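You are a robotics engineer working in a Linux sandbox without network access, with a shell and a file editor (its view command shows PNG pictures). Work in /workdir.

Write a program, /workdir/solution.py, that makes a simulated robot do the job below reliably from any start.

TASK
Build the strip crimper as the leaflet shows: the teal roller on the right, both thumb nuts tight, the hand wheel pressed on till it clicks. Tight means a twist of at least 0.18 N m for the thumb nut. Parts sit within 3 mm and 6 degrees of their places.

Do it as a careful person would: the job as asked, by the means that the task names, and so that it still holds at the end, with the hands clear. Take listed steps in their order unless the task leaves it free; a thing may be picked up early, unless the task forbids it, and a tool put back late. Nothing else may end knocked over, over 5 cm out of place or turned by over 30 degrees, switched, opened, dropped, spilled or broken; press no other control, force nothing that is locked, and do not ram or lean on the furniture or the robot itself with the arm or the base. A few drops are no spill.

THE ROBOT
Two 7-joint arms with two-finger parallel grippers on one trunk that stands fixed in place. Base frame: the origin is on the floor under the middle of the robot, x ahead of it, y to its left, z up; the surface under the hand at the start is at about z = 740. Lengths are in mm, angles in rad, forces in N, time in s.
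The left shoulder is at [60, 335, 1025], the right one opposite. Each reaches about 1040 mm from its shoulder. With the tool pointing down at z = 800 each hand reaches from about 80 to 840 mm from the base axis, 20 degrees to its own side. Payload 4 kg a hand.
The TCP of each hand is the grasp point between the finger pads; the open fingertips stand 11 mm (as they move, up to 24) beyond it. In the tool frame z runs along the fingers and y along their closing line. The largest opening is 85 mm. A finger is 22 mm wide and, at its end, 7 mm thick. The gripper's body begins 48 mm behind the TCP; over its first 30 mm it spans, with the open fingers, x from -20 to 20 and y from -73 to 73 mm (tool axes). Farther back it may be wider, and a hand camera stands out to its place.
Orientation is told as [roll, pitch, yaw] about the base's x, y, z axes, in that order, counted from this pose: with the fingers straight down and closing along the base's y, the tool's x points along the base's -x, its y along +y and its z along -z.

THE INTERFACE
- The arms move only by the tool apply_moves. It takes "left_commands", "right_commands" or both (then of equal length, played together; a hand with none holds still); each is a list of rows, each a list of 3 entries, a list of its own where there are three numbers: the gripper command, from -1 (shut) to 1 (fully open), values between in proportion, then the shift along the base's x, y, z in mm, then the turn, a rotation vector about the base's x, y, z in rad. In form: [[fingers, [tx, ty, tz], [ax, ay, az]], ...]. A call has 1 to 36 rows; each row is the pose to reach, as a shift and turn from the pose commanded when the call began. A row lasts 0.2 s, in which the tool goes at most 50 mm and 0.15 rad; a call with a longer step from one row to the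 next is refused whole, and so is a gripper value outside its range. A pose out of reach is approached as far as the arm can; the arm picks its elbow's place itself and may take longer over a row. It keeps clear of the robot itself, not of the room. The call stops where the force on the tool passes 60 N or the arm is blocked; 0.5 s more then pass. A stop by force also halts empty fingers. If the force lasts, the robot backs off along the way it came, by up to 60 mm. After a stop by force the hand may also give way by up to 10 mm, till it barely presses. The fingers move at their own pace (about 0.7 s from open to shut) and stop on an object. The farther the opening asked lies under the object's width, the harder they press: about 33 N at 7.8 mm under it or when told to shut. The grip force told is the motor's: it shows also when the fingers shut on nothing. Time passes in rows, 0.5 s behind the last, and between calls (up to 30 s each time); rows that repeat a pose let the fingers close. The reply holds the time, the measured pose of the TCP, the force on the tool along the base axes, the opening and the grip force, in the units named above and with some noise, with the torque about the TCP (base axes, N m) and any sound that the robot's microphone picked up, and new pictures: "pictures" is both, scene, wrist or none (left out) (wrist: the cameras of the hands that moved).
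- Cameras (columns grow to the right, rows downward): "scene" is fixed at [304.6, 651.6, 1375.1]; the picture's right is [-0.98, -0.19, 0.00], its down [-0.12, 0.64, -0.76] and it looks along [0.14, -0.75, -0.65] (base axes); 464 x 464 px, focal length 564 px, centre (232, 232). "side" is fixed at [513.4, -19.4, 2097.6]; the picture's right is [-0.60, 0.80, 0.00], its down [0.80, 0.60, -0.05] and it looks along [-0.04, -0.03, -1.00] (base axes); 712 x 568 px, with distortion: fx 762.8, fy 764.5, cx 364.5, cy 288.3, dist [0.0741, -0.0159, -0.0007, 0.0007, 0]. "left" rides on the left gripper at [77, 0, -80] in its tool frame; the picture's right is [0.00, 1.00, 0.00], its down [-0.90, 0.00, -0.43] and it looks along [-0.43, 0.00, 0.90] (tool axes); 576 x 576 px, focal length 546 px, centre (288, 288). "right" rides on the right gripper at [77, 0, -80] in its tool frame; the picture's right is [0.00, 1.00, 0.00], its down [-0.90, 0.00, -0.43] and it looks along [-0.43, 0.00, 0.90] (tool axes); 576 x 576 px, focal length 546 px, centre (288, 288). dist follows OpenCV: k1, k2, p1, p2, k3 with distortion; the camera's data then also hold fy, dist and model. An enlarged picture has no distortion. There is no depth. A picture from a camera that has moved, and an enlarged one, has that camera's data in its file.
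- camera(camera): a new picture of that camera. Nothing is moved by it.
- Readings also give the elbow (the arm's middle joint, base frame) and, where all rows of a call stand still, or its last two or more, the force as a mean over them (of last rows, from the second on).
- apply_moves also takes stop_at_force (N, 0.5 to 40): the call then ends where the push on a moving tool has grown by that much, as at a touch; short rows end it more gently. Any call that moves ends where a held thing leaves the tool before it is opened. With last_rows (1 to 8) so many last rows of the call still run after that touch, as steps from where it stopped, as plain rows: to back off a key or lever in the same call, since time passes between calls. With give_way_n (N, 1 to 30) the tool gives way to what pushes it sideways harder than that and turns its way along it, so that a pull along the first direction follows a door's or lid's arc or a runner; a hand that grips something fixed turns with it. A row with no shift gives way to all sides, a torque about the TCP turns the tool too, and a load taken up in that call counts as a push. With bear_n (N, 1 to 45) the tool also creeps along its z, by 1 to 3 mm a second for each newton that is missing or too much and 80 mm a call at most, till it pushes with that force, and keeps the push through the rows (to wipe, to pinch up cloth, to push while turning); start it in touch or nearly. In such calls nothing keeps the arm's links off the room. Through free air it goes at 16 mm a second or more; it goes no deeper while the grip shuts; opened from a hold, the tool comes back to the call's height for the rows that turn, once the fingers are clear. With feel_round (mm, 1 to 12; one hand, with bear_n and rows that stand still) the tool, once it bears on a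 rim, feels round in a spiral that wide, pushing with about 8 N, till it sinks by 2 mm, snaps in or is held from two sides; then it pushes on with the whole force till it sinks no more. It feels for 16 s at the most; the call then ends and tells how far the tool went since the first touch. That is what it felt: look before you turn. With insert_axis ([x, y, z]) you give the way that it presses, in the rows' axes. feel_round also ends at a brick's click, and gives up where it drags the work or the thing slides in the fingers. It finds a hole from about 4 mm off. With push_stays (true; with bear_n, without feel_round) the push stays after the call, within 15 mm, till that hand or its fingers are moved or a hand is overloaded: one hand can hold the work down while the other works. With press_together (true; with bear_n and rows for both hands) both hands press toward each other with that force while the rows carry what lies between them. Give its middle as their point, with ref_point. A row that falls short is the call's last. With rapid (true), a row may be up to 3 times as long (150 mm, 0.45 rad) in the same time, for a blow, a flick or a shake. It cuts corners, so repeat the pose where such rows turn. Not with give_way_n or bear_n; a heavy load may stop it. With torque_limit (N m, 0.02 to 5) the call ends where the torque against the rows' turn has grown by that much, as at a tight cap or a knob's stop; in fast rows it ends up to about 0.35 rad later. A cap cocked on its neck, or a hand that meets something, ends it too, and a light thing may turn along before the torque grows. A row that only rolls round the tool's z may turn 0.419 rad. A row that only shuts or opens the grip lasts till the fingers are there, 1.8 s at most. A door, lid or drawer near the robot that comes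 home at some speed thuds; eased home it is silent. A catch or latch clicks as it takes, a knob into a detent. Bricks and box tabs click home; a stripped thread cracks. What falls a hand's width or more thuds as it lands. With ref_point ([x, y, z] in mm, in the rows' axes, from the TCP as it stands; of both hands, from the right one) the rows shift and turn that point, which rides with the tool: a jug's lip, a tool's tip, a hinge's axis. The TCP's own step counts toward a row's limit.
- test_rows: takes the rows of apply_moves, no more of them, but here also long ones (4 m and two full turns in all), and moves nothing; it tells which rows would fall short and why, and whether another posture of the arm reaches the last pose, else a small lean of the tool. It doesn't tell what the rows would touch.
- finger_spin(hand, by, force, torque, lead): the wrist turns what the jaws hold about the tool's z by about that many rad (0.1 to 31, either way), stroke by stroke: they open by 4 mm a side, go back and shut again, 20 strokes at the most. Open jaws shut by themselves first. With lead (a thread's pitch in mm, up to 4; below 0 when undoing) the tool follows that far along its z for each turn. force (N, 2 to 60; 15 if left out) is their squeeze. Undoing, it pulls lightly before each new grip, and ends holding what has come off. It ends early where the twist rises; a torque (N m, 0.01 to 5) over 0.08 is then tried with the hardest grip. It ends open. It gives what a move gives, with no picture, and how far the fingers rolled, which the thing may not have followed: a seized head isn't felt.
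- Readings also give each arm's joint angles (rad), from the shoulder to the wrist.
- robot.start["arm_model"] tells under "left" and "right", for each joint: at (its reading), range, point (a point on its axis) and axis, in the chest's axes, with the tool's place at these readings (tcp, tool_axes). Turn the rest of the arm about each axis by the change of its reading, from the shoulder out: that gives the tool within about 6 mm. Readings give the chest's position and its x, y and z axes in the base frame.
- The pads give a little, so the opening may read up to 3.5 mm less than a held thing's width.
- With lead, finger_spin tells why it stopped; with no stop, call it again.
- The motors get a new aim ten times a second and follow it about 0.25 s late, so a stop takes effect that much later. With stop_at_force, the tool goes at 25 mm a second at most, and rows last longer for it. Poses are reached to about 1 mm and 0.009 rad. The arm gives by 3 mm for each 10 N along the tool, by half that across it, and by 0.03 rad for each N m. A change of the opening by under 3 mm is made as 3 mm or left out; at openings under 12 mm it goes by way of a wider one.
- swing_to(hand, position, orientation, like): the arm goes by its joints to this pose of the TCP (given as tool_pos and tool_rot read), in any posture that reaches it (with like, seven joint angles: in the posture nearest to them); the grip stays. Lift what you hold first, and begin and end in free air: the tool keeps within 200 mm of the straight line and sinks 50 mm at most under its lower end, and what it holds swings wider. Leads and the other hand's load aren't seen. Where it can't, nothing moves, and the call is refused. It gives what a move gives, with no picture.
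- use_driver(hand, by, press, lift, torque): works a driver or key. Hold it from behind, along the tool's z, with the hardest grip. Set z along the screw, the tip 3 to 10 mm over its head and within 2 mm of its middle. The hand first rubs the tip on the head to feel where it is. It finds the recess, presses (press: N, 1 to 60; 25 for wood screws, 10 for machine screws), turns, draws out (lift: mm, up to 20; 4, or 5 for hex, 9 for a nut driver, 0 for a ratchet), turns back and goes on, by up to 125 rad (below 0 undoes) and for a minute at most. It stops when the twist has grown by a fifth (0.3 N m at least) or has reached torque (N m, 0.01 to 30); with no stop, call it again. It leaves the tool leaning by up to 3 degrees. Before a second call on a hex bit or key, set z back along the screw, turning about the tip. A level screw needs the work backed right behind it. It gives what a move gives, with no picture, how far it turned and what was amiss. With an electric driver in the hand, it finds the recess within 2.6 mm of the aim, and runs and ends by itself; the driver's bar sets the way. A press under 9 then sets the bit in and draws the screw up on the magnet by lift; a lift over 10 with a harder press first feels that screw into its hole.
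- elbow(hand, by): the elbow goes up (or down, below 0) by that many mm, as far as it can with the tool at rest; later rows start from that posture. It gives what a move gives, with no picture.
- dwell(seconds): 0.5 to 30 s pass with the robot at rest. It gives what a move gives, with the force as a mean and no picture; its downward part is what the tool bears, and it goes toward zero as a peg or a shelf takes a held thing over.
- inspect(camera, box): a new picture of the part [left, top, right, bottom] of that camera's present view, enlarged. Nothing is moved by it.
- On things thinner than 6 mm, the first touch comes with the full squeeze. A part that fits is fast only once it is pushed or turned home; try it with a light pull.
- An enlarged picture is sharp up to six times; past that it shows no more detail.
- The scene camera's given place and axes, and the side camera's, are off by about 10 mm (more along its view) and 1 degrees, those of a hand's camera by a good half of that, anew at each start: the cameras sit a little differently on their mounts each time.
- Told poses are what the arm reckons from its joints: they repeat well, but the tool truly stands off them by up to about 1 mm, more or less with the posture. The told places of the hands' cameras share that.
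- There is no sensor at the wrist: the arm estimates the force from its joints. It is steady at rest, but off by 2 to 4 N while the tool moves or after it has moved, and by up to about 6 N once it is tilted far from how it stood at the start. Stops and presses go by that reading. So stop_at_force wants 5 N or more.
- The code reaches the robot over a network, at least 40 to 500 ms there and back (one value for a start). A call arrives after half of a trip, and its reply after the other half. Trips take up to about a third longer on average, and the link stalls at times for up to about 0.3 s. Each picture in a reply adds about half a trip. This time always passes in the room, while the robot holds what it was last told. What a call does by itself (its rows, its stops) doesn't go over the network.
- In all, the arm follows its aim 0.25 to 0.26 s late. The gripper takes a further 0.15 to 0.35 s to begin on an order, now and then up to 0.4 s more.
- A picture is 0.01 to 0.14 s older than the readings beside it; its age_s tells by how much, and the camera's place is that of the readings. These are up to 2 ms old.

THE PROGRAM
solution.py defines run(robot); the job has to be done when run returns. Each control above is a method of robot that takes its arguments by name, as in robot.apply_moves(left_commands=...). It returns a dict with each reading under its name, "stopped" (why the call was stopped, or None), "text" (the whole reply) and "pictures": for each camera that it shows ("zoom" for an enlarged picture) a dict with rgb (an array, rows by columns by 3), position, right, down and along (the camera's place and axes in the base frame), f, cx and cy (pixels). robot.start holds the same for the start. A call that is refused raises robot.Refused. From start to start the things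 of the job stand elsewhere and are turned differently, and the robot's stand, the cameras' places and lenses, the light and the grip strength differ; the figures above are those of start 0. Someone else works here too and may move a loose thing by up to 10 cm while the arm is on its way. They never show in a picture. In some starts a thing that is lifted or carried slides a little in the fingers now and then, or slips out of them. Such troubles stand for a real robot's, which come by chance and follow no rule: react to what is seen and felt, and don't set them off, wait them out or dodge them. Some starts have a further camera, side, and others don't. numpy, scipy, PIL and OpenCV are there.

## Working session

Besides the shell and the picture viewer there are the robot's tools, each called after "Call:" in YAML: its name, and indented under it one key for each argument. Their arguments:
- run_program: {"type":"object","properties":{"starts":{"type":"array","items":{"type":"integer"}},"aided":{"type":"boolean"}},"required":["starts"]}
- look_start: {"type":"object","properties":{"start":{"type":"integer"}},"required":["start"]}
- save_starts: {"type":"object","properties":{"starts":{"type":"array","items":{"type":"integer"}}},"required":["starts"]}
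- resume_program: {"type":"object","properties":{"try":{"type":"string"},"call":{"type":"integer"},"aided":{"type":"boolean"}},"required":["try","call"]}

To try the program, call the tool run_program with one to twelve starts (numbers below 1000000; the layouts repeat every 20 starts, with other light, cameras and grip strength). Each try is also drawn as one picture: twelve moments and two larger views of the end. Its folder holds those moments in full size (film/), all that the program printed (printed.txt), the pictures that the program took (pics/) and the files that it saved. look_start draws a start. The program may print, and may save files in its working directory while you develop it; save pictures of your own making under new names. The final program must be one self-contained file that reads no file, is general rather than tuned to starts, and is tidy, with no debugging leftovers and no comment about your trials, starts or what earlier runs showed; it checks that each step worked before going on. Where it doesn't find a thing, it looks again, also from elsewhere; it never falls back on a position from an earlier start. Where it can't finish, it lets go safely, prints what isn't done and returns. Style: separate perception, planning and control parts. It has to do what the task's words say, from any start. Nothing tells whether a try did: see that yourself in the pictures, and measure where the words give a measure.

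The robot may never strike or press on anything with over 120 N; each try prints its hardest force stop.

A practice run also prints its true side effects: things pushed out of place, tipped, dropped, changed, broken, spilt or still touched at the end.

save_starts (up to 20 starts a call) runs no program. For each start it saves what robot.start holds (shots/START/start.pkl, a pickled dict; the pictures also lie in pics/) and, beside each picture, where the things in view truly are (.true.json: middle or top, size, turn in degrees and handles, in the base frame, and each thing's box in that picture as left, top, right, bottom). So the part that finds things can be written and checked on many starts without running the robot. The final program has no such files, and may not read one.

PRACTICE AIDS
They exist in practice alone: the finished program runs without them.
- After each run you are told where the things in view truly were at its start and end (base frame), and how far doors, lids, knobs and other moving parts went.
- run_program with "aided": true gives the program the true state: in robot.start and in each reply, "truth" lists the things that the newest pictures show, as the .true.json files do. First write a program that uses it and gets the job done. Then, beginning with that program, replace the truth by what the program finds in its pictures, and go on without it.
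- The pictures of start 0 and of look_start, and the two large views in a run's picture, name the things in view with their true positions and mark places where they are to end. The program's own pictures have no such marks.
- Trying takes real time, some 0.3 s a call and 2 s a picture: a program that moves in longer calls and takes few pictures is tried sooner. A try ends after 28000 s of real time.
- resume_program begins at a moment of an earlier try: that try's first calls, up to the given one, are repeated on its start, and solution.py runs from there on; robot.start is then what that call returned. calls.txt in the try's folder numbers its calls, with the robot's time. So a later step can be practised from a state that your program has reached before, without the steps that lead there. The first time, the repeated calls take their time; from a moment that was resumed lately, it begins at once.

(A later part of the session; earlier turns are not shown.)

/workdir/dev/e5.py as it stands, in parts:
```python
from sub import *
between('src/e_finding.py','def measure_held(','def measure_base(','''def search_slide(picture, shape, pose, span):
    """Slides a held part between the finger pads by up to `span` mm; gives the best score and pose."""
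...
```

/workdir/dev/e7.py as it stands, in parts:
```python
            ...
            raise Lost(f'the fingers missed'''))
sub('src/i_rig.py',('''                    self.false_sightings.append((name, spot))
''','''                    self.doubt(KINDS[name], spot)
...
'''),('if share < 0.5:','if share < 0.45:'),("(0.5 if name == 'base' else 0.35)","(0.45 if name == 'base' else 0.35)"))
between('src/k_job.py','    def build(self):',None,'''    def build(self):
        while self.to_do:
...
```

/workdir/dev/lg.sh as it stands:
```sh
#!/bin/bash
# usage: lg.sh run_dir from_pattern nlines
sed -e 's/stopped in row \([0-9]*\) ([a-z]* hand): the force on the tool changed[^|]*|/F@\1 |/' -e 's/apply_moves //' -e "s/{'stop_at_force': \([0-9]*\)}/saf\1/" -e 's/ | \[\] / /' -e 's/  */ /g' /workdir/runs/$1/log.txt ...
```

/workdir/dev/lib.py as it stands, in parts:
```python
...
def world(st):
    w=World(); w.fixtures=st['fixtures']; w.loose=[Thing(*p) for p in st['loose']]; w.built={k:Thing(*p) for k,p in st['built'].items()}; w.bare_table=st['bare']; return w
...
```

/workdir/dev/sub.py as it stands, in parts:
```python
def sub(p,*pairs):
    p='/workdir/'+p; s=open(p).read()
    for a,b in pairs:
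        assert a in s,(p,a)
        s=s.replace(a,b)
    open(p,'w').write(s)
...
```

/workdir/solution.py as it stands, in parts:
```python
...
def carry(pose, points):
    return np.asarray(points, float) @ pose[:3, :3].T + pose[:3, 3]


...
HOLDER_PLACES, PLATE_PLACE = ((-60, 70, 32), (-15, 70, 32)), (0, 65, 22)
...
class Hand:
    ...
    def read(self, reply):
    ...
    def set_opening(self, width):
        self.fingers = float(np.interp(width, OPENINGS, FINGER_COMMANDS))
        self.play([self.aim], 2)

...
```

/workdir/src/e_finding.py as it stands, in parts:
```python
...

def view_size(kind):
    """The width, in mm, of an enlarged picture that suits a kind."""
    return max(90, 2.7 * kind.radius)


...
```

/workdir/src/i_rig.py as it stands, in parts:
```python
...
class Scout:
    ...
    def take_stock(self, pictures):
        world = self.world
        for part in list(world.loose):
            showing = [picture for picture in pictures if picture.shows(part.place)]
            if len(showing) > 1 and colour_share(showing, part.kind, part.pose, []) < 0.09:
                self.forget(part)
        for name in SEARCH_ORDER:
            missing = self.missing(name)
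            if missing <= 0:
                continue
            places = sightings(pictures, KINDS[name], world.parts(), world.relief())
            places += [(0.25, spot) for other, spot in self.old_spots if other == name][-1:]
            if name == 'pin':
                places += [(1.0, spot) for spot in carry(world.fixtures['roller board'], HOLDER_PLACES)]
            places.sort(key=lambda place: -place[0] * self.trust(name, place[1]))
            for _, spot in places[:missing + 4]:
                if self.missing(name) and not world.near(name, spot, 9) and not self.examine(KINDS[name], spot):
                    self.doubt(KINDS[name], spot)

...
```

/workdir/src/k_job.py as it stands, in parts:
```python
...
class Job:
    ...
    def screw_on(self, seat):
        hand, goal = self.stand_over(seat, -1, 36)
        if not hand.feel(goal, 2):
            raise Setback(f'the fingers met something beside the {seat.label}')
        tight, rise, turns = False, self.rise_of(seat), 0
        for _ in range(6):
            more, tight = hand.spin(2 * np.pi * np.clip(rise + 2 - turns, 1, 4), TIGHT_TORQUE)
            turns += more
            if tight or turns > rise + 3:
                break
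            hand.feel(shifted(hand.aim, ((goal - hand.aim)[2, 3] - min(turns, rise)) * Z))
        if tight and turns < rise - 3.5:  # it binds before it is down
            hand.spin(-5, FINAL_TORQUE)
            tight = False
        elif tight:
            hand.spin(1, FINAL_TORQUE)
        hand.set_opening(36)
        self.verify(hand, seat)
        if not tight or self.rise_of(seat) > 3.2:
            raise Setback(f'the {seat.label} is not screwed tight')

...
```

```bash
cd /workdir; cat dev/t33.py dev/t37.py; ls runs | tail -30; df -h . | tail -1
```

```text
from lib import *
import time
from multiprocessing import Pool
def one(f):
    d=dbg(f); k=KINDS[d['kind']]; w=world(d['world']); t=d['truth']; c=np.array(t['centre'],float)
    w.loose=[p for p in w.loose if np.linalg.norm(p.place-c)>4]
    t0=time.process_time(); share,pose=measure_part(d['pics'],k,d['start'],w.screens(d['start'],15),w.relief()); dt=time.process_time()-t0
    tilt=np.degrees(angle_between(pose[:3,2],Z)); tt=t.get('tilt') or 0
    if k.reversible: tilt,tt=min(tilt,180-tilt),min(tt,180-tt)
    e=pose[:3,3]-c; e-=(0,0,0)
    ok=np.linalg.norm(e)<4 and abs(tilt-tt)<8
    return f,k.name,share,e,tilt,tt,ok,dt,pose,c
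if __name__=='__main__':
    F=sorted(glob.glob('/workdir/runs/022_*/d*_data_%s*.pkl'%(sys.argv[1] if len(sys.argv)>1 else '')))
    with Pool(2) as p: R=p.map(one,F)
    pickle.dump(R,open('r33.pkl','wb')); ims=[]
    for f,n,s,e,a,b,ok,dt,pose,c in R:
        if not ok or s<0.5: print(f[18:30],n,'%.2f'%s,e.round(1),'tilt %.0f/%.0f'%(a,b),'z %.0f'%c[2],'OK' if ok else 'BAD','%.0fs'%dt)
        if not ok or s<SURE:
            d=dbg(f); im=np.hstack([cv2.resize(draw(p,[(KINDS[n].shape,pose)]),(250,250),interpolation=cv2.INTER_AREA) for p in d['pics']]); cv2.putText(im,f[18:30],(3,14),0,.5,(0,255,255)); ims.append(im)
    print(len(R),'good',sum(r[6] and r[2]>SURE for r in R),'time %.1f'%np.mean([r[7] for r in R]))
    if ims:
        ims=ims[:18]; ims+=[0*ims[0]]*(-len(ims)%3); cv2.imwrite('m.png',np.vstack([np.hstack(ims[i:i+3]) for i in range(0,len(ims),3)]))
from lib import *
import time
from multiprocessing import Pool
def load(tf):
    d=dbg(tf.replace('/t0','/s0').replace('/t1','/s1')); T=pickle.load(open(tf,'rb')); w=world(d)
    for n,p in T['done']:
        if not any(q.name==n and np.linalg.norm(q.place-p[:3,3])<4 for q in w.loose): w.loose.append(Thing(n,p))
    for p in d['pics']: p.masks=colour_masks(p,[Thing('leaflet',w.fixtures['leaflet']).triangles])
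    return d['pics'],w,T['truth']
def one(tf):
    pics,w,truth=load(tf); out=[]
    for part in list(w.loose):
        T=[t for t in truth if NAMES.get(t['name'])==part.name and np.linalg.norm(t['centre']-part.place)<6]
        if not T: out.append((tf[18:30],part.name,'stale',part.place.round(), colour_share(pics,part.kind,part.pose,[]))); continue
        cs=colour_share(pics,part.kind,part.pose,w.screens(part.place,30,part))
        w.loose.remove(part)
        S=SIGHT(pics,part.kind,w); w.loose.append(part)
        e=[np.linalg.norm((s-part.place)[:2]) for s in S]; r=[i for i,x in enumerate(e) if x<16]
        out.append((tf[18:30],part.name,r[0] if r else None,(S[r[0]]-part.place).round() if r else part.place.round(),len(S),T[0].get('tilt'),round(cs,2)))
    return out
if len(sys.argv)>1: SIGHT=lambda p,k,w:[s for s in sightings(p,k,[q.triangles for q in w.parts()]) if w.relief().gaps(s,0)>-120]
else: SIGHT=lambda p,k,w:[s for m,s in sorted(sightings(p,k,w.parts(),w.relief()),key=lambda e:-e[0])]
if __name__=='__main__':
    with Pool(2) as p: R=sum(p.map(one,sorted(glob.glob('/workdir/runs/022_*/t[0-9]*.pkl'))),[])
    for r in R:
        if r[2]!=0 or np.linalg.norm(r[3])>12 or r[-1]<0.3: print(*r)
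    print(len(R),'first',sum(r[2]==0 for r in R),'none',sum(r[2] is None for r in R),'mean list',np.mean([r[4] for r in R if r[2]!='stale']))
016_start35
018_start21
019_start35
020_start35
021_start35
022_start21
022_start22
022_start24
022_start27
022_start29
022_start30
022_start31
022_start36
023_start21
023_start23
023_start26
023_start28
023_start32
023_start33
023_start34
023_start35
024_start34
024_start37
024_start38
024_start39
024_start40
024_start42
024_start45
024_start47
025_start38
/dev/vda        252G   13G   69G  16% /
```

```bash
cd /workdir; grep -n "thumb nut" runs/024_start42/log.txt | cut -c1-200; dev/lg.sh 024_start42 "===== left thumb nut" 75 330
```

```text
283:[736 1274s] ===== left thumb nut rss 376
304:[776 1528s] ===== right thumb nut rss 376
308:[785 1547s] PRINT right thumb nut: the nut is no longer where it was
309:[788 1552s] ===== right thumb nut rss 376
345:[875 1735s] PRINT right thumb nut: the right thumb nut is not screwed tight
346:[877 1738s] ===== right thumb nut rss 376
[736 1274s] ===== left thumb nut rss 376
[736 1274s] pick left nut [ 272. -221. 746.] cost 2.5 open 39 yaw,tilt (1.83, array([ 0., -0., 0.]))
[743 1287s] d132 confirm nut 0.77 [0.8 1.2 0. 0. 0. 0.2] ERR [ 0.2 -0. 0.2] truetilt 0
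[745 1291s] d133 confirm nut 0.75 [ 0.1 0. 0. 0. 0. -0.3] ERR [0.2 0. 0.3] truetilt 0
[747 1295s] take True 25.2 26
[749 1298s] d134 held nut 0.79 [ 0.1 -0. 22.1] d [-0.3 -0. -0.5 0. -0. 0. ] ERR [0.2 0.1 0.5] truetilt 1 
[749 1298s] target (array([415., -74., 808.]), np.float64(0.5))
[751 1302s] d135 held nut 0.82 [ 0.2 -0. 22. ] d [ 0.1 -0. -0.1 -0. -0.1 -0. ] ERR [0.4 0.2 0.3] truetilt 1 
[752 1302s] d136 base 0.84 [ 435.5 -126.1 763.5] d [ 0. 2.2 1.6 0. -0.1 0.5]
[753 1304s] feel True off home [ 0.3 0.1 20.1 -0. 0.2 0.2]
[755 1305s] d137 held nut 0.82 [ 0.2 -0. 21.9] d [ 0.1 0. -0.1 -0. -0.1 -0. ] ERR [0.6 0.2 0.1] truetilt 1 
[756 1305s] d138 base 0.87 [ 435.5 -126.3 763.5] d [-0. -0.2 0. 0.2 -0. -0.1]
[758 1311s] saf6 | F@14 F [-1.7, -1.7, -0.2] T [0.08, -0.29, 0.01] P [413.7, -72.2, 830.4] w 24.8
[758 1311s] feel False off home [-0. 0. 6.5 -0.2 -0.1 -0.2]
[762 1315s] d139 built nut 0.82 d [-0.2 -0.2 6.9 0.1 0. 0.6] ERR [ 0.3 -0.3 0.9] truetilt 0
[764 1317s] d140 base 0.90 [ 435.2 -125.7 763.1] d [-0.2 0.6 -0.5 -0.1 0.1 0.1]
[767 1388s] finger_spin {'hand': 'left', 'by': np.float64(25.132741228718345), 'force': 15, 'torque': 0.21, 'lead': 1.0} | | ['fingers rolled: 16.057', 'strokes: 6'] F [-2.1, -2.0, -1.7] T [0.19, -0.42, -0.1] P [413.6, -71.8, 830.1] w 38.1
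[769 1449s] finger_spin {'hand': 'left', 'by': np.float64(25.132741228718345), 'force': 15, 'torque': 0.21, 'lead': 1.0} | | ['fingers rolled: 12.566', 'strokes: 5'] F [-1.3, -1.8, -0.9] T [0.12, -0.19, 0.09] P [413.7, -72.0, 825.9] w 38.1
[771 1512s] finger_spin {'hand': 'left', 'by': np.float64(25.132741228718345), 'force': 15, 'torque': 0.21, 'lead': 1.0} | the twist at the wrist rose to the torque asked for | ['fingers rolled: 9.442', 'strokes: 6'] F [-1.4, -2.3, -1.8] T [0.17, -0.18, -0.07] P [413.6, -72.0, 825.7] w 38.1
[772 1524s] finger_spin {'hand': 'left', 'by': 1, 'force': 15, 'torque': 0.29, 'lead': 1.0} | the twist at the wrist rose to the torque asked for | ['fingers rolled: 0.035', 'strokes: 2'] F [-0.9, -2.7, -2.0] T [0.26, -0.16, 0.14] P [413.6, -71.9, 825.9] w 38.1
[776 1528s] d141 built nut 0.80 d [-0.2 0.1 1. -0.4 -0.4 0.4] ERR [1. 0.5 0.4] truetilt 0
[776 1528s] ===== right thumb nut rss 376
[776 1528s] pick right nut [ 379. -375. 753.] cost 3.5 open 39 yaw,tilt (2.88, array([ 0., -0., 0.]))
[783 1542s] d142 confirm nut 0.80 [ 0.4 -0. -0. -0. -0. -0.8] ERR [-0.9 -1.2 -0.3] truetilt 0
[785 1547s] d143 confirm nut 0.04 [-14.3 -7.4 -0. -0. -0. 0.1] ERR [-104.2 35.4 -0.3] truetilt 0
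[785 1547s] PRINT right thumb nut: the nut is no longer where it was
[788 1552s] ===== right thumb nut rss 376
[796 1565s] elbow {'hand': 'right', 'by': 200} | | ['right hand out of reach, approached as far as the arm can: row 1'] F [1.2, -1.3, -2.7] T [0.13, 0.27, -0.16] P [379.5, -50.4, 1089.8] w 85.1
[811 1581s] elbow {'hand': 'left', 'by': 200} | | ['left hand out of reach, approached as far as the arm can: row 1'] F [-2.1, -2.5, -1.4] T [0.36, -0.13, -0.04] P [470.1, 237.3, 1062.6] w 85.1
[813 1584s] elbow {'hand': 'left', 'by': 200} | | ['left hand out of reach, approached as far as the arm can: row 1'] F [-1.8, -1.8, -0.9] T [0.19, -0.24, 0.06] P [401.0, 77.1, 1085.0] w 85.1
[825 1594s] SURVEY s144
[825 1594s] fixtures [('leaflet', [650.0, -121.0], -87), ('roller board', [433.0, 132.0], -96), ('frame board', [449.0, -382.0], -91), ('base', [435.0, -127.0], -69)]
[825 1594s] sightings nut [(0.81, 468, -421)]
[830 1603s] d145 part nut 0.76 [ 467.2 -418.9 753.3] tilt 0.6 ERR [-1.8 -0.9 -0.7] truetilt 0
[830 1603s] pick right nut [ 467. -419. 753.] cost 1.0 open 39 yaw,tilt (2.88, array([ 0., -0., 0.]))
[835 1612s] d146 confirm nut 0.79 [ 0.3 -1.3 -0. -0. -0. -0.7] ERR [-1.5 -2.1 -0.5] truetilt 0
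[837 1616s] d147 confirm nut 0.63 [ 0.2 -0. -0. -0. 0. -1.1] ERR [-1.3 -2.1 -0.6] truetilt 0
[839 1620s] take True 25.9 26
[841 1623s] d148 held nut 0.55 [-0.2 0.3 22. ] d [-0. 0.3 -0.1 0. -0.1 -0. ] ERR [-0.4 -2.1 -1.7] truetilt 1 
[841 1623s] target (array([ 456., -181., 809.]), np.float64(0.3))
[844 1627s] d149 held nut 0.63 [-0.2 0.3 22. ] d [-0. 0.1 0. 0. 0. -0. ] ERR [ 1. -2.2 -1.3] truetilt 1 
[845 1627s] d150 base 0.69 [ 435.6 -128.1 762. ] d [ 0.7 -0.9 -0.9 -0.1 0.1 -0.3]
[846 1629s] feel True off home [ 0.3 0.3 19.7 0.2 -0.1 0.1]
[848 1630s] d151 held nut 0.68 [-0.2 0.3 22.1] d [-0. 0. 0. -0. -0. -0.] ERR [ 0.8 -1.7 -1.4] truetilt 1 
[849 1630s] d152 base 0.72 [ 435.6 -128.1 762. ] d [ 0. 0. -0. -0.1 0.1 0. ]
[851 1636s] saf6 | F@13 F [1.5, 0.1, -0.9] T [0.0, 0.2, 0.2] P [455.8, -182.6, 829.2] w 25.9
[851 1636s] feel False off home [-0.3 -0. 6.5 -0.1 -0.1 -0.1]
[855 1641s] d153 built nut 0.75 d [-0.1 -0.1 7.1 0.2 -0.3 0.3] ERR [ 1.5 -2.1 -0.2] truetilt 0
[857 1642s] d154 base 0.75 [ 435.4 -128.4 761.6] d [-0.2 -0.3 -0.4 0. 0.1 -0.1]
[860 1711s] finger_spin {'hand': 'right', 'by': np.float64(25.132741228718345), 'force': 15, 'torque': 0.21, 'lead': 1.0} | the grip shut on nothing | ['fingers rolled: 13.09', 'strokes: 5'] F [1.6, 1.7, -2.8] T [-0.26, 0.27, -0.03] P [456.0, -184.4, 834.8] w 0.0
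[861 1712s] saf6 | F@5 F [1.0, 1.3, -2.4] T [-0.17, 0.18, -0.02] P [455.8, -184.4, 834.8] w 0.0
[862 1714s] finger_spin {'hand': 'right', 'by': np.float64(25.132741228718345), 'force': 15, 'torque': 0.21, 'lead': 1.0} | the jaws are shut, and hold nothing | ['fingers rolled: 0.0', 'strokes: 0'] F [1.1, 1.3, -2.7] T [-0.15, 0.17, -0.02] P [455.9, -184.4, 834.8] w 0.0
[863 1716s] saf6 | F@4 F [1.2, 1.6, -2.1] T [-0.22, 0.2, 0.02] P [455.9, -184.4, 834.8] w 0.0
[864 1718s] finger_spin {'hand': 'right', 'by': np.float64(25.132741228718345), 'force': 15, 'torque': 0.21, 'lead': 1.0} | the jaws are shut, and hold nothing | ['fingers rolled: 0.0', 'strokes: 0'] F [1.2, 1.5, -2.3] T [-0.22, 0.17, 0.02] P [455.9, -184.4, 834.8] w 0.0
[865 1719s] saf6 | F@5 F [1.4, 0.8, -1.2] T [-0.08, 0.26, 0.01] P [455.8, -184.4, 834.8] w 0.0
[866 1721s] finger_spin {'hand': 'right', 'by': np.float64(25.132741228718345), 'force': 15, 'torque': 0.21, 'lead': 1.0} | the jaws are shut, and hold nothing | ['fingers rolled: 0.0', 'strokes: 0'] F [1.4, 0.5, -1.6] T [-0.04, 0.24, 0.02] P [455.9, -184.4, 834.8] w 0.0
[867 1723s] saf6 | F@4 F [1.6, 1.0, -0.8] T [-0.16, 0.29, 0.01] P [455.8, -184.4, 834.8] w 0.0
[868 1725s] finger_spin {'hand': 'right', 'by': np.float64(25.132741228718345), 'force': 15, 'torque': 0.21, 'lead': 1.0} | the jaws are shut, and hold nothing | ['fingers rolled: 0.0', 'strokes: 0'] F [1.7, 0.9, -1.1] T [-0.15, 0.27, 0.01] P [455.8, -184.4, 834.8] w 0.0
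[869 1726s] saf6 | F@4 F [1.4, 1.6, -0.6] T [-0.22, 0.25, 0.09] P [455.8, -184.5, 834.8] w 0.0
[870 1728s] finger_spin {'hand': 'right', 'by': np.float64(25.132741228718345), 'force': 15, 'torque': 0.21, 'lead': 1.0} | the jaws are shut, and hold nothing | ['fingers rolled: 0.0', 'strokes: 0'] F [1.5, 1.6, -0.8] T [-0.22, 0.25, 0.07] P [455.8, -184.5, 834.8] w 0.0
[871 1730s] saf6 | F@5 F [1.3, 0.8, -1.0] T [-0.09, 0.23, 0.06] P [455.8, -184.5, 834.8] w 0.0
[875 1735s] d155 built nut 0.83 d [-0. -0.1 4.3 -0.1 0.1 0.4] ERR [ 1.3 -2.4 -1.4] truetilt 0
[875 1735s] PRINT right thumb nut: the right thumb nut is not screwed tight
[877 1738s] ===== right thumb nut rss 376
[884 1749s] elbow {'hand': 'right', 'by': 200} | | ['right hand out of reach, approached as far as the arm can: row 1'] F [1.2, 1.5, -1.1] T [-0.14, 0.28, 0.13] P [364.6, -16.7, 1037.9] w 84.7
[911 1776s] SURVEY s156
[911 1776s] fixtures [('leaflet', [650.0, -120.0], -87), ('roller board', [433.0, 132.0], -96), ('frame board', [449.0, -381.0], -90), ('base', [435.0, -127.0], -69)]
[913 1784s] d157 base 0.69 [ 435.7 -125.6 763.2] d [ 0.6 1.8 1.1 0.1 -0.1 0.2]
[916 1852s] finger_spin {'hand': 'left', 'by': np.float64(25.132741228718345), 'force': 15, 'torque': 0.21, 'lead': 1.0} | | ['fingers rolled: 13.963', 'strokes: 5'] F [-0.7, -3.4, -1.3] T [0.33, -0.25, 0.02] P [455.6, -180.4, 827.0] w 38.9
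[918 1919s] finger_spin {'hand': 'left', 'by': np.float64(25.132741228718345), 'force': 15, 'torque': 0.21, 'lead': 1.0} | the twist at the wrist rose to the torque asked for | ['fingers rolled: 10.926', 'strokes: 6'] F [-1.7, -1.5, -1.1] T [0.02, -0.28, -0.03] P [455.2, -180.8, 824.6] w 39.2
[919 1931s] finger_spin {'hand': 'left', 'by': 1, 'force': 15, 'torque': 0.29, 'lead': 1.0} | the twist at the wrist rose to the torque asked for | ['fingers rolled: 0.017', 'strokes: 2'] F [-0.8, -2.9, -1.9] T [0.37, -0.18, 0.11] P [455.2, -181.4, 824.7] w 38.1
[923 1936s] d158 built nut 0.69 d [-0.6 0. -1.1 0.4 -0.9 0.2] ERR [ 0.2 0.6 -1.2] truetilt 0
[923 1936s] ===== hand wheel rss 376
[923 1936s] pick right wheel [ 306. -376. 751.] cost 5.3 open 52 yaw,tilt (2.81, array([ 0.1 , 0.28, -0. ]))
[932 1953s] d159 confirm wheel 0.87 [ 0.8 -0.9 -0. -0. 0.1 0.1] ERR [-0.9 -1.3 -0.3] truetilt 0
[934 1957s] d160 confirm wheel 0.69 [-0.1 0.1 -0.3 0. 0. -0.1] ERR [-1. -1.2 -0.5] truetilt 0
```

```bash
cd /workdir/dev; cat > ed.py <<'E'
from sub import *
sub('src/i_rig.py',("""                places += [(1.0, spot) for spot in carry(world.fixtures['roller board'], HOLDER_PLACES)]
""","""                places = with_holes(places, carry(world.fixtures['roller board'], HOLDER_PLACES))
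"""))
sub('src/e_finding.py',("""def view_size(kind):""","""def with_holes(places, holes):
    \"\"\"Sightings of pins together with the holes that they may stand in; a hole replaces a sighting beside it.\"\"\"
    merits = np.ones(len(holes))
    apart = []
    for merit, spot in places:
        beside = np.linalg.norm((holes - spot)[:, :2], axis=1) < 13
        merits += merit * beside
        apart += [(merit, spot)] * (not beside.any())
    return apart + list(zip(merits, holes))


def view_size(kind):"""))
sub('src/k_job.py',("""            if tight or turns > rise + 3:
                break
""","""            if tight or turns > rise + 3:
                break
            if hand.opening < 30:
                hand.set_opening(36)
"""))
E
python ed.py; cd ..; python dev/build.py dev/x_log.py dev/x_drop.py; python -c "import ast;ast.parse(open('solution.py').read())"; cd dev; (time python t33.py) 2>&1 | tail -15
```

```text
start27/d022 pin 0.46 [1.7 1.5 0. ] tilt 90/90 z 744 OK 1s
81 good 81 time 0.7

real	0m32.146s
user	0m58.631s
sys	0m1.088s
```

```bash
cd /workdir/dev; (time python t37.py) 2>&1 | tail -30
```

```text
start27/t078 washer 0 [1. 6. 4.] 4 0 0.24
start27/t078 spacer stale [583. -53. 775.] 0.0
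start27/t078 plate 1 [  0. -15.   0.] 3 11 0.9
start29/t046 guide 0 [  7.   4. -10.] 1 0 0.53
start29/t046 guide 0 [ 13.   6. -11.] 1 0 0.92
start29/t046 spacer 0 [  9.  -4. -11.] 9 0 0.56
start29/t046 pin 1 [ 3. -3.  5.] 13 90 0.15
start29/t046 pin 0 [ 0.  0. -0.] 14 0 0.1
start29/t087 pin 0 [ 3. -3.  5.] 18 90 0.16
start29/t087 pin 0 [ 0. -0. -0.] 20 0 0.11
start29/t087 washer stale [554.  51. 766.] 0.0
start29/t087 spacer 1 [ 1. -1.  2.] 11 90 0.49
start29/t087 spacer stale [ 519. -104.  748.] 0.0
start29/t087 plate 0 [ -9. -12.   5.] 1 0 0.81
start30/t047 pin 0 [-0. -0. -1.] 12 0 0.11
start30/t047 pin 0 [-2. -1.  2.] 8 90 0.25
start30/t080 pin 0 [-0. -0. -1.] 16 0 0.1
start30/t080 pin 0 [-2. -1.  2.] 11 90 0.25
start30/t080 spacer 0 [  7.  -7. -23.] 11 0 0.48
start30/t080 plate 0 [  8.   2. -19.] 2 2 0.8
start31/t045 guide 0 [  8.   1. -11.] 1 0 0.86
start31/t081 spacer 1 [5. 2. 2.] 7 90 0.86
start31/t081 pin stale [475.  75. 768.] 0.026395516291604647
start31/t081 washer 2 [-11.   0.  14.] 6 0 0.22
start31/t081 spacer stale [488.  44. 781.] 0.04806481418436965
141 first 114 none 0 mean list 4.748091603053435

real	0m21.911s
user	0m39.027s
sys	0m1.176s
```

Call:
run_program:
  starts: [38,39,40,42,44,46,48,49]
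  aided: true

```text
start 38: the program ran to its end; ended at 1703 s after 822 calls; force stops 0; side effects: none; picture: runs/026_start38/film.png
truly, at the start (base frame, mm): crimper base middle [455.0, -14.0, 775.0], turned -73.0 degrees; axle pin middle [520.0, 279.0, 772.0], turned -97.0 degrees; thick washer middle [509.0, 186.0, 758.0], turned -97.0 degrees; spacer middle [295.0, -3.0, 753.0], turned -29.0 degrees; slotted strip guide middle [380.0, 286.0, 767.0], turned -97.0 degrees; axle pin middle [515.0, 235.0, 772.0], turned -97.0 degrees; thick washer middle [505.0, 148.0, 758.0], turned -97.0 degrees; spacer middle [445.0, -258.0, 761.0], turned -90.0 degrees; slotted strip guide middle [293.0, 291.0, 759.0], turned 46.0 degrees; short fluted roller middle [662.0, 248.0, 751.0], turned 65.0 degrees; necked fluted roller middle [431.0, 195.0, 771.0], turned -154.0 degrees; top plate middle [515.0, -272.0, 762.0], turned -90.0 degrees; thumb nut middle [295.0, -168.0, 746.0], turned -141.0 degrees; thumb nut middle [333.0, -253.0, 751.0], turned -135.0 degrees; hand wheel middle [406.0, -331.0, 759.0], turned -90.0 degrees; crimper leaflet middle [711.0, -44.0, 873.0], turned -92.0 degrees
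truly, at the end (base frame, mm): crimper base middle [455.0, -14.0, 775.0], turned -73.0 degrees; axle pin middle [460.0, -31.0, 773.0], turned -121.0 degrees; thick washer middle [460.0, -31.0, 766.0], turned -51.0 degrees; spacer middle [439.0, 41.0, 777.0], turned -12.0 degrees; slotted strip guide middle [490.0, -4.0, 768.0], turned -73.0 degrees; axle pin middle [450.0, 2.0, 773.0], turned -122.0 degrees; thick washer middle [450.0, 2.0, 766.0], turned -51.0 degrees; spacer middle [472.0, -70.0, 777.0], turned 7.0 degrees; slotted strip guide middle [421.0, -25.0, 768.0], turned -73.0 degrees; short fluted roller middle [450.0, 2.0, 779.0], turned -48.0 degrees; necked fluted roller middle [461.0, -31.0, 791.0], turned 171.0 degrees; top plate middle [455.0, -14.0, 793.0], turned -73.0 degrees; thumb nut middle [439.0, 41.0, 802.0], turned -150.0 degrees; thumb nut middle [472.0, -70.0, 802.0], turned 149.0 degrees; hand wheel middle [461.0, -31.0, 816.0], turned -62.0 degrees; board of frame parts middle [450.0, -273.0, 750.0], turned -90.0 degrees
The crimper is built.

start 39: the program ran to its end; ended at 2823 s after 1422 calls; force stops 0; side effects: none; picture: runs/026_start39/film.png
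truly, at the start (base frame, mm): crimper base middle [387.0, 5.0, 775.0], turned -98.0 degrees; axle pin middle [476.0, 354.0, 772.0], turned -89.0 degrees; thick washer middle [478.0, 260.0, 758.0], turned -89.0 degrees; spacer middle [236.0, -122.0, 753.0], turned 86.0 degrees; slotted strip guide middle [336.0, 341.0, 767.0], turned -89.0 degrees; axle pin middle [477.0, 309.0, 772.0], turned -89.0 degrees; thick washer middle [479.0, 222.0, 758.0], turned -89.0 degrees; spacer middle [395.0, -215.0, 761.0], turned -90.0 degrees; slotted strip guide middle [248.0, 420.0, 759.0], turned -39.0 degrees; short fluted roller middle [336.0, 279.0, 759.0], turned 124.0 degrees; necked fluted roller middle [414.0, 215.0, 771.0], turned 23.0 degrees; top plate middle [465.0, -230.0, 762.0], turned -90.0 degrees; thumb nut middle [258.0, -171.0, 746.0], turned 3.0 degrees; thumb nut middle [257.0, -292.0, 746.0], turned -135.0 degrees; hand wheel middle [355.0, -288.0, 759.0], turned -90.0 degrees; board of rollers middle [407.0, 292.0, 751.0], turned -89.0 degrees
truly, at the end (base frame, mm): crimper base middle [386.0, 4.0, 775.0], turned -99.0 degrees; axle pin middle [389.0, 21.0, 773.0], turned -127.0 degrees; thick washer middle [389.0, 22.0, 766.0], turned -63.0 degrees; spacer middle [377.0, -53.0, 777.0], turned 139.0 degrees; slotted strip guide middle [421.0, -1.0, 768.0], turned -98.0 degrees; axle pin middle [383.0, -13.0, 773.0], turned -156.0 degrees; thick washer middle [384.0, -13.0, 766.0], turned 57.0 degrees; spacer middle [394.0, 62.0, 777.0], turned -53.0 degrees; slotted strip guide middle [351.0, 9.0, 768.0], turned 82.0 degrees; short fluted roller middle [389.0, 21.0, 779.0], turned 107.0 degrees; necked fluted roller middle [384.0, -13.0,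 791.0], turned 120.0 degrees; top plate middle [386.0, 4.0, 793.0], turned -98.0 degrees; thumb nut middle [395.0, 62.0, 802.0], turned -36.0 degrees; thumb nut middle [377.0, -53.0, 802.0], turned -158.0 degrees; hand wheel middle [384.0, -13.0, 816.0], turned -8.0 degrees; board of rollers middle [407.0, 292.0, 751.0], turned -89.0 degrees
The crimper is built.

start 40: the program ran to its end; ended at 2200 s after 1026 calls; force stops 0; side effects: none; picture: runs/026_start40/film.png
truly, at the start (base frame, mm): crimper base middle [446.0, 4.0, 775.0], turned -102.0 degrees; axle pin middle [515.0, 289.0, 772.0], turned -94.0 degrees; thick washer middle [508.0, 196.0, 758.0], turned -94.0 degrees; spacer middle [599.0, -300.0, 753.0], turned 151.0 degrees; slotted strip guide middle [375.0, 289.0, 767.0], turned -94.0 degrees; axle pin middle [512.0, 244.0, 772.0], turned -94.0 degrees; thick washer middle [506.0, 158.0, 758.0], turned -94.0 degrees; spacer middle [445.0, -265.0, 761.0], turned -90.0 degrees; slotted strip guide middle [580.0, 161.0, 746.0], turned -69.0 degrees; short fluted roller middle [565.0, 265.0, 756.0], turned -71.0 degrees; necked fluted roller middle [414.0, 154.0, 771.0], turned -12.0 degrees; top plate middle [515.0, -280.0, 762.0], turned -90.0 degrees; thumb nut middle [303.0, -181.0, 746.0], turned -80.0 degrees; thumb nut middle [297.0, -350.0, 746.0], turned 167.0 degrees; hand wheel middle [405.0, -338.0, 759.0], turned -90.0 degrees; board of frame parts middle [450.0, -280.0, 750.0], turned -90.0 degrees
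truly, at the end (base frame, mm): crimper base middle [446.0, 4.0, 775.0], turned -102.0 degrees; axle pin middle [449.0, 21.0, 773.0], turned -166.0 degrees; thick washer middle [442.0, -13.0, 766.0], turned 112.0 degrees; spacer middle [434.0, -52.0, 777.0], turned 25.0 degrees; slotted strip guide middle [481.0, -3.0, 768.0], turned -102.0 degrees; axle pin middle [442.0, -13.0, 773.0], turned -163.0 degrees; thick washer middle [449.0, 21.0, 766.0], turned -68.0 degrees; spacer middle [457.0, 61.0, 777.0], turned -26.0 degrees; slotted strip guide middle [410.0, 11.0, 768.0], turned 79.0 degrees; short fluted roller middle [449.0, 21.0, 779.0], turned -127.0 degrees; necked fluted roller middle [442.0, -13.0, 791.0], turned 40.0 degrees; top plate middle [445.0, 4.0, 793.0], turned -102.0 degrees; thumb nut middle [457.0, 61.0, 802.0], turned -99.0 degrees; thumb nut middle [434.0, -53.0, 802.0], turned 175.0 degrees; hand wheel middle [442.0, -13.0, 816.0], turned -51.0 degrees; board of frame parts middle [450.0, -280.0, 750.0], turned -90.0 degrees
The crimper is built.

start 42: the program ran to its end; ended at 1653 s after 763 calls; force stops 0; side effects: none; picture: runs/026_start42/film.png
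truly, at the start (base frame, mm): crimper base middle [435.0, -127.0, 775.0], turned -69.0 degrees; axle pin middle [508.0, 184.0, 772.0], turned -96.0 degrees; thick washer middle [498.0, 90.0, 758.0], turned -96.0 degrees; spacer middle [378.0, -508.0, 753.0], turned -100.0 degrees; slotted strip guide middle [368.0, 189.0, 767.0], turned -96.0 degrees; axle pin middle [504.0, 139.0, 772.0], turned -96.0 degrees; thick washer middle [494.0, 53.0, 758.0], turned -96.0 degrees; spacer middle [445.0, -365.0, 761.0], turned -90.0 degrees; slotted strip guide middle [601.0, 89.0, 759.0], turned -84.0 degrees; short fluted roller middle [454.0, 210.0, 759.0], turned -157.0 degrees; necked fluted roller middle [385.0, 58.0, 771.0], turned 177.0 degrees; top plate middle [515.0, -380.0, 762.0], turned -90.0 degrees; thumb nut middle [273.0, -220.0, 746.0], turned 144.0 degrees; thumb nut middle [380.0, -374.0, 754.0], turned -90.0 degrees; hand wheel middle [308.0, -376.0, 751.0], turned -179.0 degrees; board of frame parts middle [450.0, -380.0, 750.0], turned -90.0 degrees
truly, at the end (base frame, mm): crimper base middle [434.0, -126.0, 775.0], turned -69.0 degrees; axle pin middle [440.0, -142.0, 773.0], turned -94.0 degrees; thick washer middle [440.0, -142.0, 766.0], turned -61.0 degrees; spacer middle [454.0, -180.0, 777.0], turned 7.0 degrees; slotted strip guide middle [468.0, -113.0, 768.0], turned -69.0 degrees; axle pin middle [428.0, -110.0, 773.0], turned -121.0 degrees; thick washer middle [428.0, -110.0, 766.0], turned -61.0 degrees; spacer middle [413.0, -72.0, 777.0], turned -10.0 degrees; slotted strip guide middle [400.0, -139.0, 768.0], turned -69.0 degrees; short fluted roller middle [428.0, -110.0, 779.0], turned 162.0 degrees; necked fluted roller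 middle [440.0, -142.0, 791.0], turned -6.0 degrees; top plate middle [434.0, -126.0, 793.0], turned -69.0 degrees; thumb nut middle [413.0, -72.0, 802.0], turned 137.0 degrees; thumb nut middle [454.0, -180.0, 802.0], turned -80.0 degrees; hand wheel middle [440.0, -142.0, 816.0], turned -139.0 degrees; board of frame parts middle [450.0, -380.0, 750.0], turned -90.0 degrees
The crimper is built.

start 44: the program ran to its end; ended at 1701 s after 734 calls; force stops 0; side effects: none; picture: runs/026_start44/film.png
truly, at the start (base frame, mm): crimper base middle [477.0, 15.0, 775.0], turned -96.0 degrees; axle pin middle [517.0, 353.0, 772.0], turned -77.0 degrees; thick washer middle [538.0, 261.0, 758.0], turned -77.0 degrees; spacer middle [617.0, -237.0, 753.0], turned -112.0 degrees; slotted strip guide middle [383.0, 313.0, 767.0], turned -77.0 degrees; axle pin middle [527.0, 309.0, 772.0], turned -77.0 degrees; thick washer middle [546.0, 224.0, 758.0], turned -77.0 degrees; spacer middle [445.0, -215.0, 761.0], turned -90.0 degrees; slotted strip guide middle [401.0, 364.0, 767.0], turned 23.0 degrees; short fluted roller middle [570.0, 354.0, 756.0], turned 52.0 degrees; necked fluted roller middle [499.0, 215.0, 771.0], turned -73.0 degrees; top plate middle [515.0, -230.0, 762.0], turned -90.0 degrees; thumb nut middle [333.0, -195.0, 751.0], turned 172.0 degrees; thumb nut middle [293.0, -210.0, 746.0], turned -80.0 degrees; hand wheel middle [405.0, -288.0, 759.0], turned -90.0 degrees; board of frame parts middle [450.0, -230.0, 750.0], turned -90.0 degrees
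truly, at the end (base frame, mm): crimper base middle [477.0, 15.0, 775.0], turned -96.0 degrees; axle pin middle [478.0, 33.0, 773.0], turned -115.0 degrees; thick washer middle [478.0, 33.0, 766.0], turned -39.0 degrees; spacer middle [483.0, 73.0, 777.0], turned -71.0 degrees; slotted strip guide middle [512.0, 11.0, 768.0], turned -96.0 degrees; axle pin middle [475.0, -2.0, 773.0], turned -130.0 degrees; thick washer middle [475.0, -1.0, 766.0], turned -130.0 degrees; spacer middle [470.0, -42.0, 777.0], turned -15.0 degrees; slotted strip guide middle [441.0, 19.0, 768.0], turned 84.0 degrees; short fluted roller middle [479.0, 33.0, 779.0], turned -43.0 degrees; necked fluted roller middle [475.0, -1.0, 791.0], turned -141.0 degrees; top plate middle [477.0, 16.0, 793.0], turned -96.0 degrees; thumb nut middle [470.0, -43.0, 802.0], turned 96.0 degrees; thumb nut middle [483.0, 73.0, 802.0], turned -129.0 degrees; hand wheel middle [475.0, -1.0, 816.0], turned -47.0 degrees; board of rollers middle [462.0, 279.0, 751.0], turned -77.0 degrees
The crimper is built.

start 46: the program ran to its end; ended at 2128 s after 843 calls; force stops 0; side effects: none; picture: runs/026_start46/film.png
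truly, at the start (base frame, mm): crimper base middle [485.0, -177.0, 775.0], turned -86.0 degrees; axle pin middle [525.0, 139.0, 772.0], turned -93.0 degrees; thick washer middle [519.0, 45.0, 758.0], turned -93.0 degrees; spacer middle [289.0, -273.0, 753.0], turned 174.0 degrees; slotted strip guide middle [384.0, 137.0, 767.0], turned -93.0 degrees; axle pin middle [522.0, 94.0, 772.0], turned -93.0 degrees; thick washer middle [517.0, 7.0, 758.0], turned -93.0 degrees; spacer middle [445.0, -415.0, 761.0], turned -90.0 degrees; slotted strip guide middle [292.0, 82.0, 759.0], turned -61.0 degrees; short fluted roller middle [499.0, 191.0, 756.0], turned 142.0 degrees; necked fluted roller middle [453.0, 1.0, 771.0], turned -66.0 degrees; top plate middle [515.0, -430.0, 762.0], turned -90.0 degrees; thumb nut middle [285.0, -320.0, 746.0], turned 17.0 degrees; thumb nut middle [314.0, -400.0, 746.0], turned 127.0 degrees; hand wheel middle [405.0, -488.0, 759.0], turned -90.0 degrees; board of rollers middle [451.0, 83.0, 751.0], turned -93.0 degrees
truly, at the end (base frame, mm): crimper base middle [485.0, -178.0, 775.0], turned -87.0 degrees; axle pin middle [486.0, -194.0, 773.0], turned 37.0 degrees; thick washer middle [484.0, -161.0, 766.0], turned -62.0 degrees; spacer middle [489.0, -235.0, 777.0], turned 101.0 degrees; slotted strip guide middle [521.0, -175.0, 768.0], turned -86.0 degrees; axle pin middle [484.0, -160.0, 773.0], turned -120.0 degrees; thick washer middle [486.0, -195.0, 766.0], turned 58.0 degrees; spacer middle [481.0, -119.0, 777.0], turned -47.0 degrees; slotted strip guide middle [449.0, -180.0, 768.0], turned 94.0 degrees; short fluted roller middle [484.0, -161.0, 779.0], turned -9.0 degrees; necked fluted roller middle [486.0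, -194.0, 791.0], turned -27.0 degrees; top plate middle [485.0, -177.0, 793.0], turned -87.0 degrees; thumb nut middle [488.0, -236.0, 802.0], turned 53.0 degrees; thumb nut middle [481.0, -120.0, 802.0], turned 150.0 degrees; hand wheel middle [486.0, -194.0, 816.0], turned -76.0 degrees; board of frame parts middle [450.0, -430.0, 750.0], turned -90.0 degrees
The crimper is built.

start 48: the program ran to its end; ended at 2190 s after 964 calls; force stops 0; side effects: none; picture: runs/026_start48/film.png
truly, at the start (base frame, mm): crimper base middle [462.0, -10.0, 775.0], turned -68.0 degrees; axle pin middle [512.0, 288.0, 772.0], turned -90.0 degrees; thick washer middle [511.0, 194.0, 758.0], turned -90.0 degrees; spacer middle [576.0, -362.0, 748.0], turned -88.0 degrees; slotted strip guide middle [372.0, 279.0, 767.0], turned -90.0 degrees; axle pin middle [511.0, 243.0, 772.0], turned -90.0 degrees; thick washer middle [510.0, 156.0, 758.0], turned -90.0 degrees; spacer middle [445.0, -265.0, 761.0], turned -90.0 degrees; slotted strip guide middle [625.0, 218.0, 759.0], turned 59.0 degrees; short fluted roller middle [515.0, 386.0, 751.0], turned -64.0 degrees; necked fluted roller middle [435.0, 284.0, 771.0], turned -168.0 degrees; top plate middle [515.0, -280.0, 762.0], turned -90.0 degrees; thumb nut middle [287.0, -147.0, 746.0], turned -18.0 degrees; thumb nut middle [303.0, -201.0, 746.0], turned 71.0 degrees; hand wheel middle [302.0, -347.0, 751.0], turned -156.0 degrees; board of rollers middle [441.0, 229.0, 751.0], turned -90.0 degrees
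truly, at the end (base frame, mm): crimper base middle [462.0, -10.0, 775.0], turned -68.0 degrees; axle pin middle [455.0, 6.0, 773.0], turned -144.0 degrees; thick washer middle [455.0, 6.0, 766.0], turned -37.0 degrees; spacer middle [484.0, -63.0, 777.0], turned -3.0 degrees; slotted strip guide middle [429.0, -23.0, 768.0], turned 112.0 degrees; axle pin middle [469.0, -25.0, 773.0], turned -172.0 degrees; thick washer middle [469.0, -26.0, 766.0], turned 140.0 degrees; spacer middle [440.0, 44.0, 777.0], turned -23.0 degrees; slotted strip guide middle [495.0, 3.0, 768.0], turned -68.0 degrees; short fluted roller middle [455.0, 6.0, 779.0], turned -119.0 degrees; necked fluted roller middle [469.0, -25.0, 791.0], turned -132.0 degrees; top plate middle [462.0, -9.0, 793.0], turned -68.0 degrees; thumb nut middle [440.0, 44.0, 802.0], turned -32.0 degrees; thumb nut middle [484.0, -64.0, 802.0], turned 50.0 degrees; hand wheel middle [469.0, -25.0, 816.0], turned -139.0 degrees; board of frame parts middle [450.0, -280.0, 750.0], turned -90.0 degrees
The crimper is built.

start 49: the program ran to its end; ended at 2541 s after 1240 calls; force stops 0; side effects: none; picture: runs/026_start49/film.png
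truly, at the start (base frame, mm): crimper base middle [557.0, -1.0, 775.0], turned -115.0 degrees; axle pin middle [597.0, 289.0, 772.0], turned -89.0 degrees; thick washer middle [600.0, 195.0, 758.0], turned -89.0 degrees; spacer middle [658.0, -368.0, 761.0], turned 145.0 degrees; slotted strip guide middle [458.0, 276.0, 767.0], turned -89.0 degrees; axle pin middle [598.0, 244.0, 772.0], turned -89.0 degrees; thick washer middle [601.0, 157.0, 758.0], turned -89.0 degrees; spacer middle [545.0, -265.0, 761.0], turned -90.0 degrees; slotted strip guide middle [743.0, 365.0, 759.0], turned 110.0 degrees; short fluted roller middle [582.0, 337.0, 757.0], turned 99.0 degrees; necked fluted roller middle [527.0, 179.0, 771.0], turned -89.0 degrees; top plate middle [615.0, -280.0, 762.0], turned -90.0 degrees; thumb nut middle [387.0, -166.0, 746.0], turned -119.0 degrees; thumb nut middle [480.0, -274.0, 754.0], turned -90.0 degrees; hand wheel middle [394.0, -306.0, 751.0], turned -101.0 degrees; board of rollers middle [529.0, 228.0, 751.0], turned -89.0 degrees
truly, at the end (base frame, mm): crimper base middle [555.0, -2.0, 775.0], turned -114.0 degrees; axle pin middle [562.0, 14.0, 773.0], turned -174.0 degrees; thick washer middle [548.0, -17.0, 766.0], turned -83.0 degrees; spacer middle [579.0, 51.0, 777.0], turned -180.0 degrees; slotted strip guide middle [522.0, 13.0, 768.0], turned -115.0 degrees; axle pin middle [548.0, -17.0, 773.0], turned -99.0 degrees; thick washer middle [562.0, 14.0, 766.0], turned 170.0 degrees; slotted strip guide middle [588.0, -16.0, 768.0], turned 65.0 degrees; short fluted roller middle [562.0, 14.0, 779.0], turned 39.0 degrees; necked fluted roller middle [548.0, -17.0, 791.0], turned -24.0 degrees; top plate middle [555.0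, -1.0, 793.0], turned -115.0 degrees; thumb nut middle [531.0, -54.0, 802.0], turned 174.0 degrees; thumb nut middle [579.0, 51.0, 802.0], turned -70.0 degrees; hand wheel middle [548.0, -17.0, 816.0], turned -144.0 degrees; board of frame parts middle [550.0, -280.0, 750.0], turned -90.0 degrees; board of rollers middle [529.0, 228.0, 751.0], turned -89.0 degrees
The crimper is built.
```

```bash
cd /workdir; for s in 38 39 40 42 44 46 48 49; do echo "== $s"; grep -E "PRINT|DROPPED|SET_DOWN" runs/026_start$s/log.txt | cut -c1-130; done
```

```text
== 38
[216 351s] DROPPED pin at [521. 280. 824.]
[216 351s] PRINT right axle pin: test drop
[415 686s] DROPPED guide at [293. 291. 796.]
[415 686s] PRINT near strip guide: test drop
[523 855s] DROPPED spacer at [ 445. -257.  842.]
[523 855s] PRINT right spacer: test drop
[608 986s] DROPPED plate at [485. -76. 832.]
[608 986s] PRINT top plate: test drop
[734 1371s] SET_DOWN
[822 1703s] PRINT The crimper is built.
== 39
[273 478s] DROPPED washer at [385. -12. 833.]
[273 478s] PRINT right washer: test drop
[320 545s] PRINT right washer: the fingers missed the washer
[371 623s] PRINT right washer: the left arm was stopped: stopped in row 6 (left hand): the held thing left the tool; the commanded
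[453 758s] DROPPED yellow roller at [396.  69. 841.]
[453 758s] PRINT yellow roller: test drop
[584 991s] DROPPED guide at [248. 419. 826.]
[584 991s] PRINT near strip guide: test drop
[647 1083s] PRINT near strip guide: the left arm was stopped: stopped in row 3 (left hand): the held thing left the tool; the comm
[697 1159s] SET_DOWN
[722 1208s] SET_DOWN
[746 1257s] SET_DOWN
[770 1304s] SET_DOWN
[795 1352s] SET_DOWN
[819 1400s] SET_DOWN
[844 1448s] SET_DOWN
[857 1471s] PRINT near strip guide: no good grip on the guide was found
[871 1500s] SET_DOWN
[895 1549s] SET_DOWN
[920 1598s] SET_DOWN
[923 1605s] PRINT near strip guide: the spot for the guide is not free
[984 1701s] SET_DOWN
[1042 1806s] DROPPED spacer at [ 238. -123.  835.]
[1042 1806s] PRINT left spacer: test drop
[1160 2013s] DROPPED plate at [ 467. -229.  825.]
[1160 2013s] PRINT top plate: test drop
[1290 2423s] SET_DOWN
[1346 2704s] PRINT hand wheel: the wheel is no longer where it was
[1422 2823s] PRINT The crimper is built.
== 40
[192 340s] DROPPED pin at [512. 246. 846.]
[192 340s] PRINT left axle pin: test drop
[313 568s] DROPPED washer at [508. 196. 812.]
[313 568s] PRINT right washer: test drop
[390 702s] PRINT yellow roller: the left arm was stopped: stopped in row 12 (left hand): the held thing left the tool; the command
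[472 847s] DROPPED teal roller at [412. 157. 854.]
[472 847s] PRINT teal roller: test drop
[580 1040s] DROPPED guide at [579. 162. 827.]
[580 1040s] PRINT near strip guide: test drop
[637 1133s] SET_DOWN
[704 1264s] DROPPED spacer at [537. -55. 842.]
[704 1264s] PRINT left spacer: test drop
[755 1348s] PRINT left spacer: the right arm was stopped: stopped in row 6 (right hand): the held thing left the tool; the command
[1026 2200s] PRINT The crimper is built.
== 42
[198 322s] DROPPED pin at [509. 184. 853.]
[198 322s] PRINT left axle pin: test drop
[363 614s] DROPPED teal roller at [ 439. -118.  853.]
[363 614s] PRINT teal roller: test drop
[411 682s] SET_DOWN
[477 802s] DROPPED guide at [372. 187. 811.]
[477 802s] PRINT far strip guide: test drop
[763 1653s] PRINT The crimper is built.
== 44
[290 530s] DROPPED yellow roller at [570. 356. 830.]
[290 530s] PRINT yellow roller: test drop
[475 878s] DROPPED spacer at [ 468. -110.  843.]
[475 878s] PRINT right spacer: test drop
[550 1006s] DROPPED plate at [510. -97. 833.]
[550 1006s] PRINT top plate: test drop
[734 1701s] PRINT The crimper is built.
== 46
[219 467s] DROPPED pin at [524. -83. 853.]
[219 467s] PRINT right axle pin: test drop
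[439 933s] DROPPED guide at [292.  80. 840.]
[439 933s] PRINT far strip guide: test drop
[545 1161s] DROPPED spacer at [ 444. -416.  842.]
[545 1161s] PRINT left spacer: test drop
[766 1978s] PRINT hand wheel: the wheel is no longer where it was
[843 2128s] PRINT The crimper is built.
== 48
[188 348s] DROPPED pin at [512. 244. 847.]
[188 348s] PRINT left axle pin: test drop
[287 540s] DROPPED washer at [511. 157. 833.]
[287 540s] PRINT left washer: test drop
[412 779s] DROPPED teal roller at [483.  89. 853.]
[412 779s] PRINT teal roller: test drop
[469 883s] SET_DOWN
[494 937s] SET_DOWN
[552 1057s] DROPPED guide at [445. 180. 848.]
[552 1057s] PRINT far strip guide: test drop
[643 1220s] SET_DOWN
[731 1398s] SET_DOWN
[734 1405s] DROPPED spacer at [ 510. -418.  837.]
[734 1405s] PRINT right spacer: test drop
[964 2190s] PRINT The crimper is built.
== 49
[252 453s] PRINT left washer: the washer slipped out of the fingers
[305 535s] DROPPED washer at [604.  28. 832.]
[305 535s] PRINT left washer: test drop
[354 610s] PRINT left washer: the fingers missed the washer
[492 856s] PRINT teal roller: the left arm was stopped: stopped in row 3 (left hand): the held thing left the tool; the commanded 
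[569 993s] DROPPED guide at [458. 276. 840.]
[569 993s] PRINT far strip guide: test drop
[718 1273s] PRINT top plate: the right arm was stopped: stopped in row 6 (right hand): the held thing left the tool; the commanded
[805 1434s] PRINT left thumb nut: the nut is no longer where it was
[853 1509s] PRINT left thumb nut: the right arm was stopped: stopped in row 5 (right hand): the held thing left the tool; the comm
[947 1852s] PRINT right thumb nut: the nut is no longer where it was
[997 1931s] PRINT right thumb nut: the nut is no longer where it was
[1090 2279s] DROPPED wheel at [ 394. -305.  818.]
[1090 2279s] PRINT hand wheel: test drop
[1148 2370s] SET_DOWN
[1187 2442s] SET_DOWN
[1240 2541s] PRINT The crimper is built.
```

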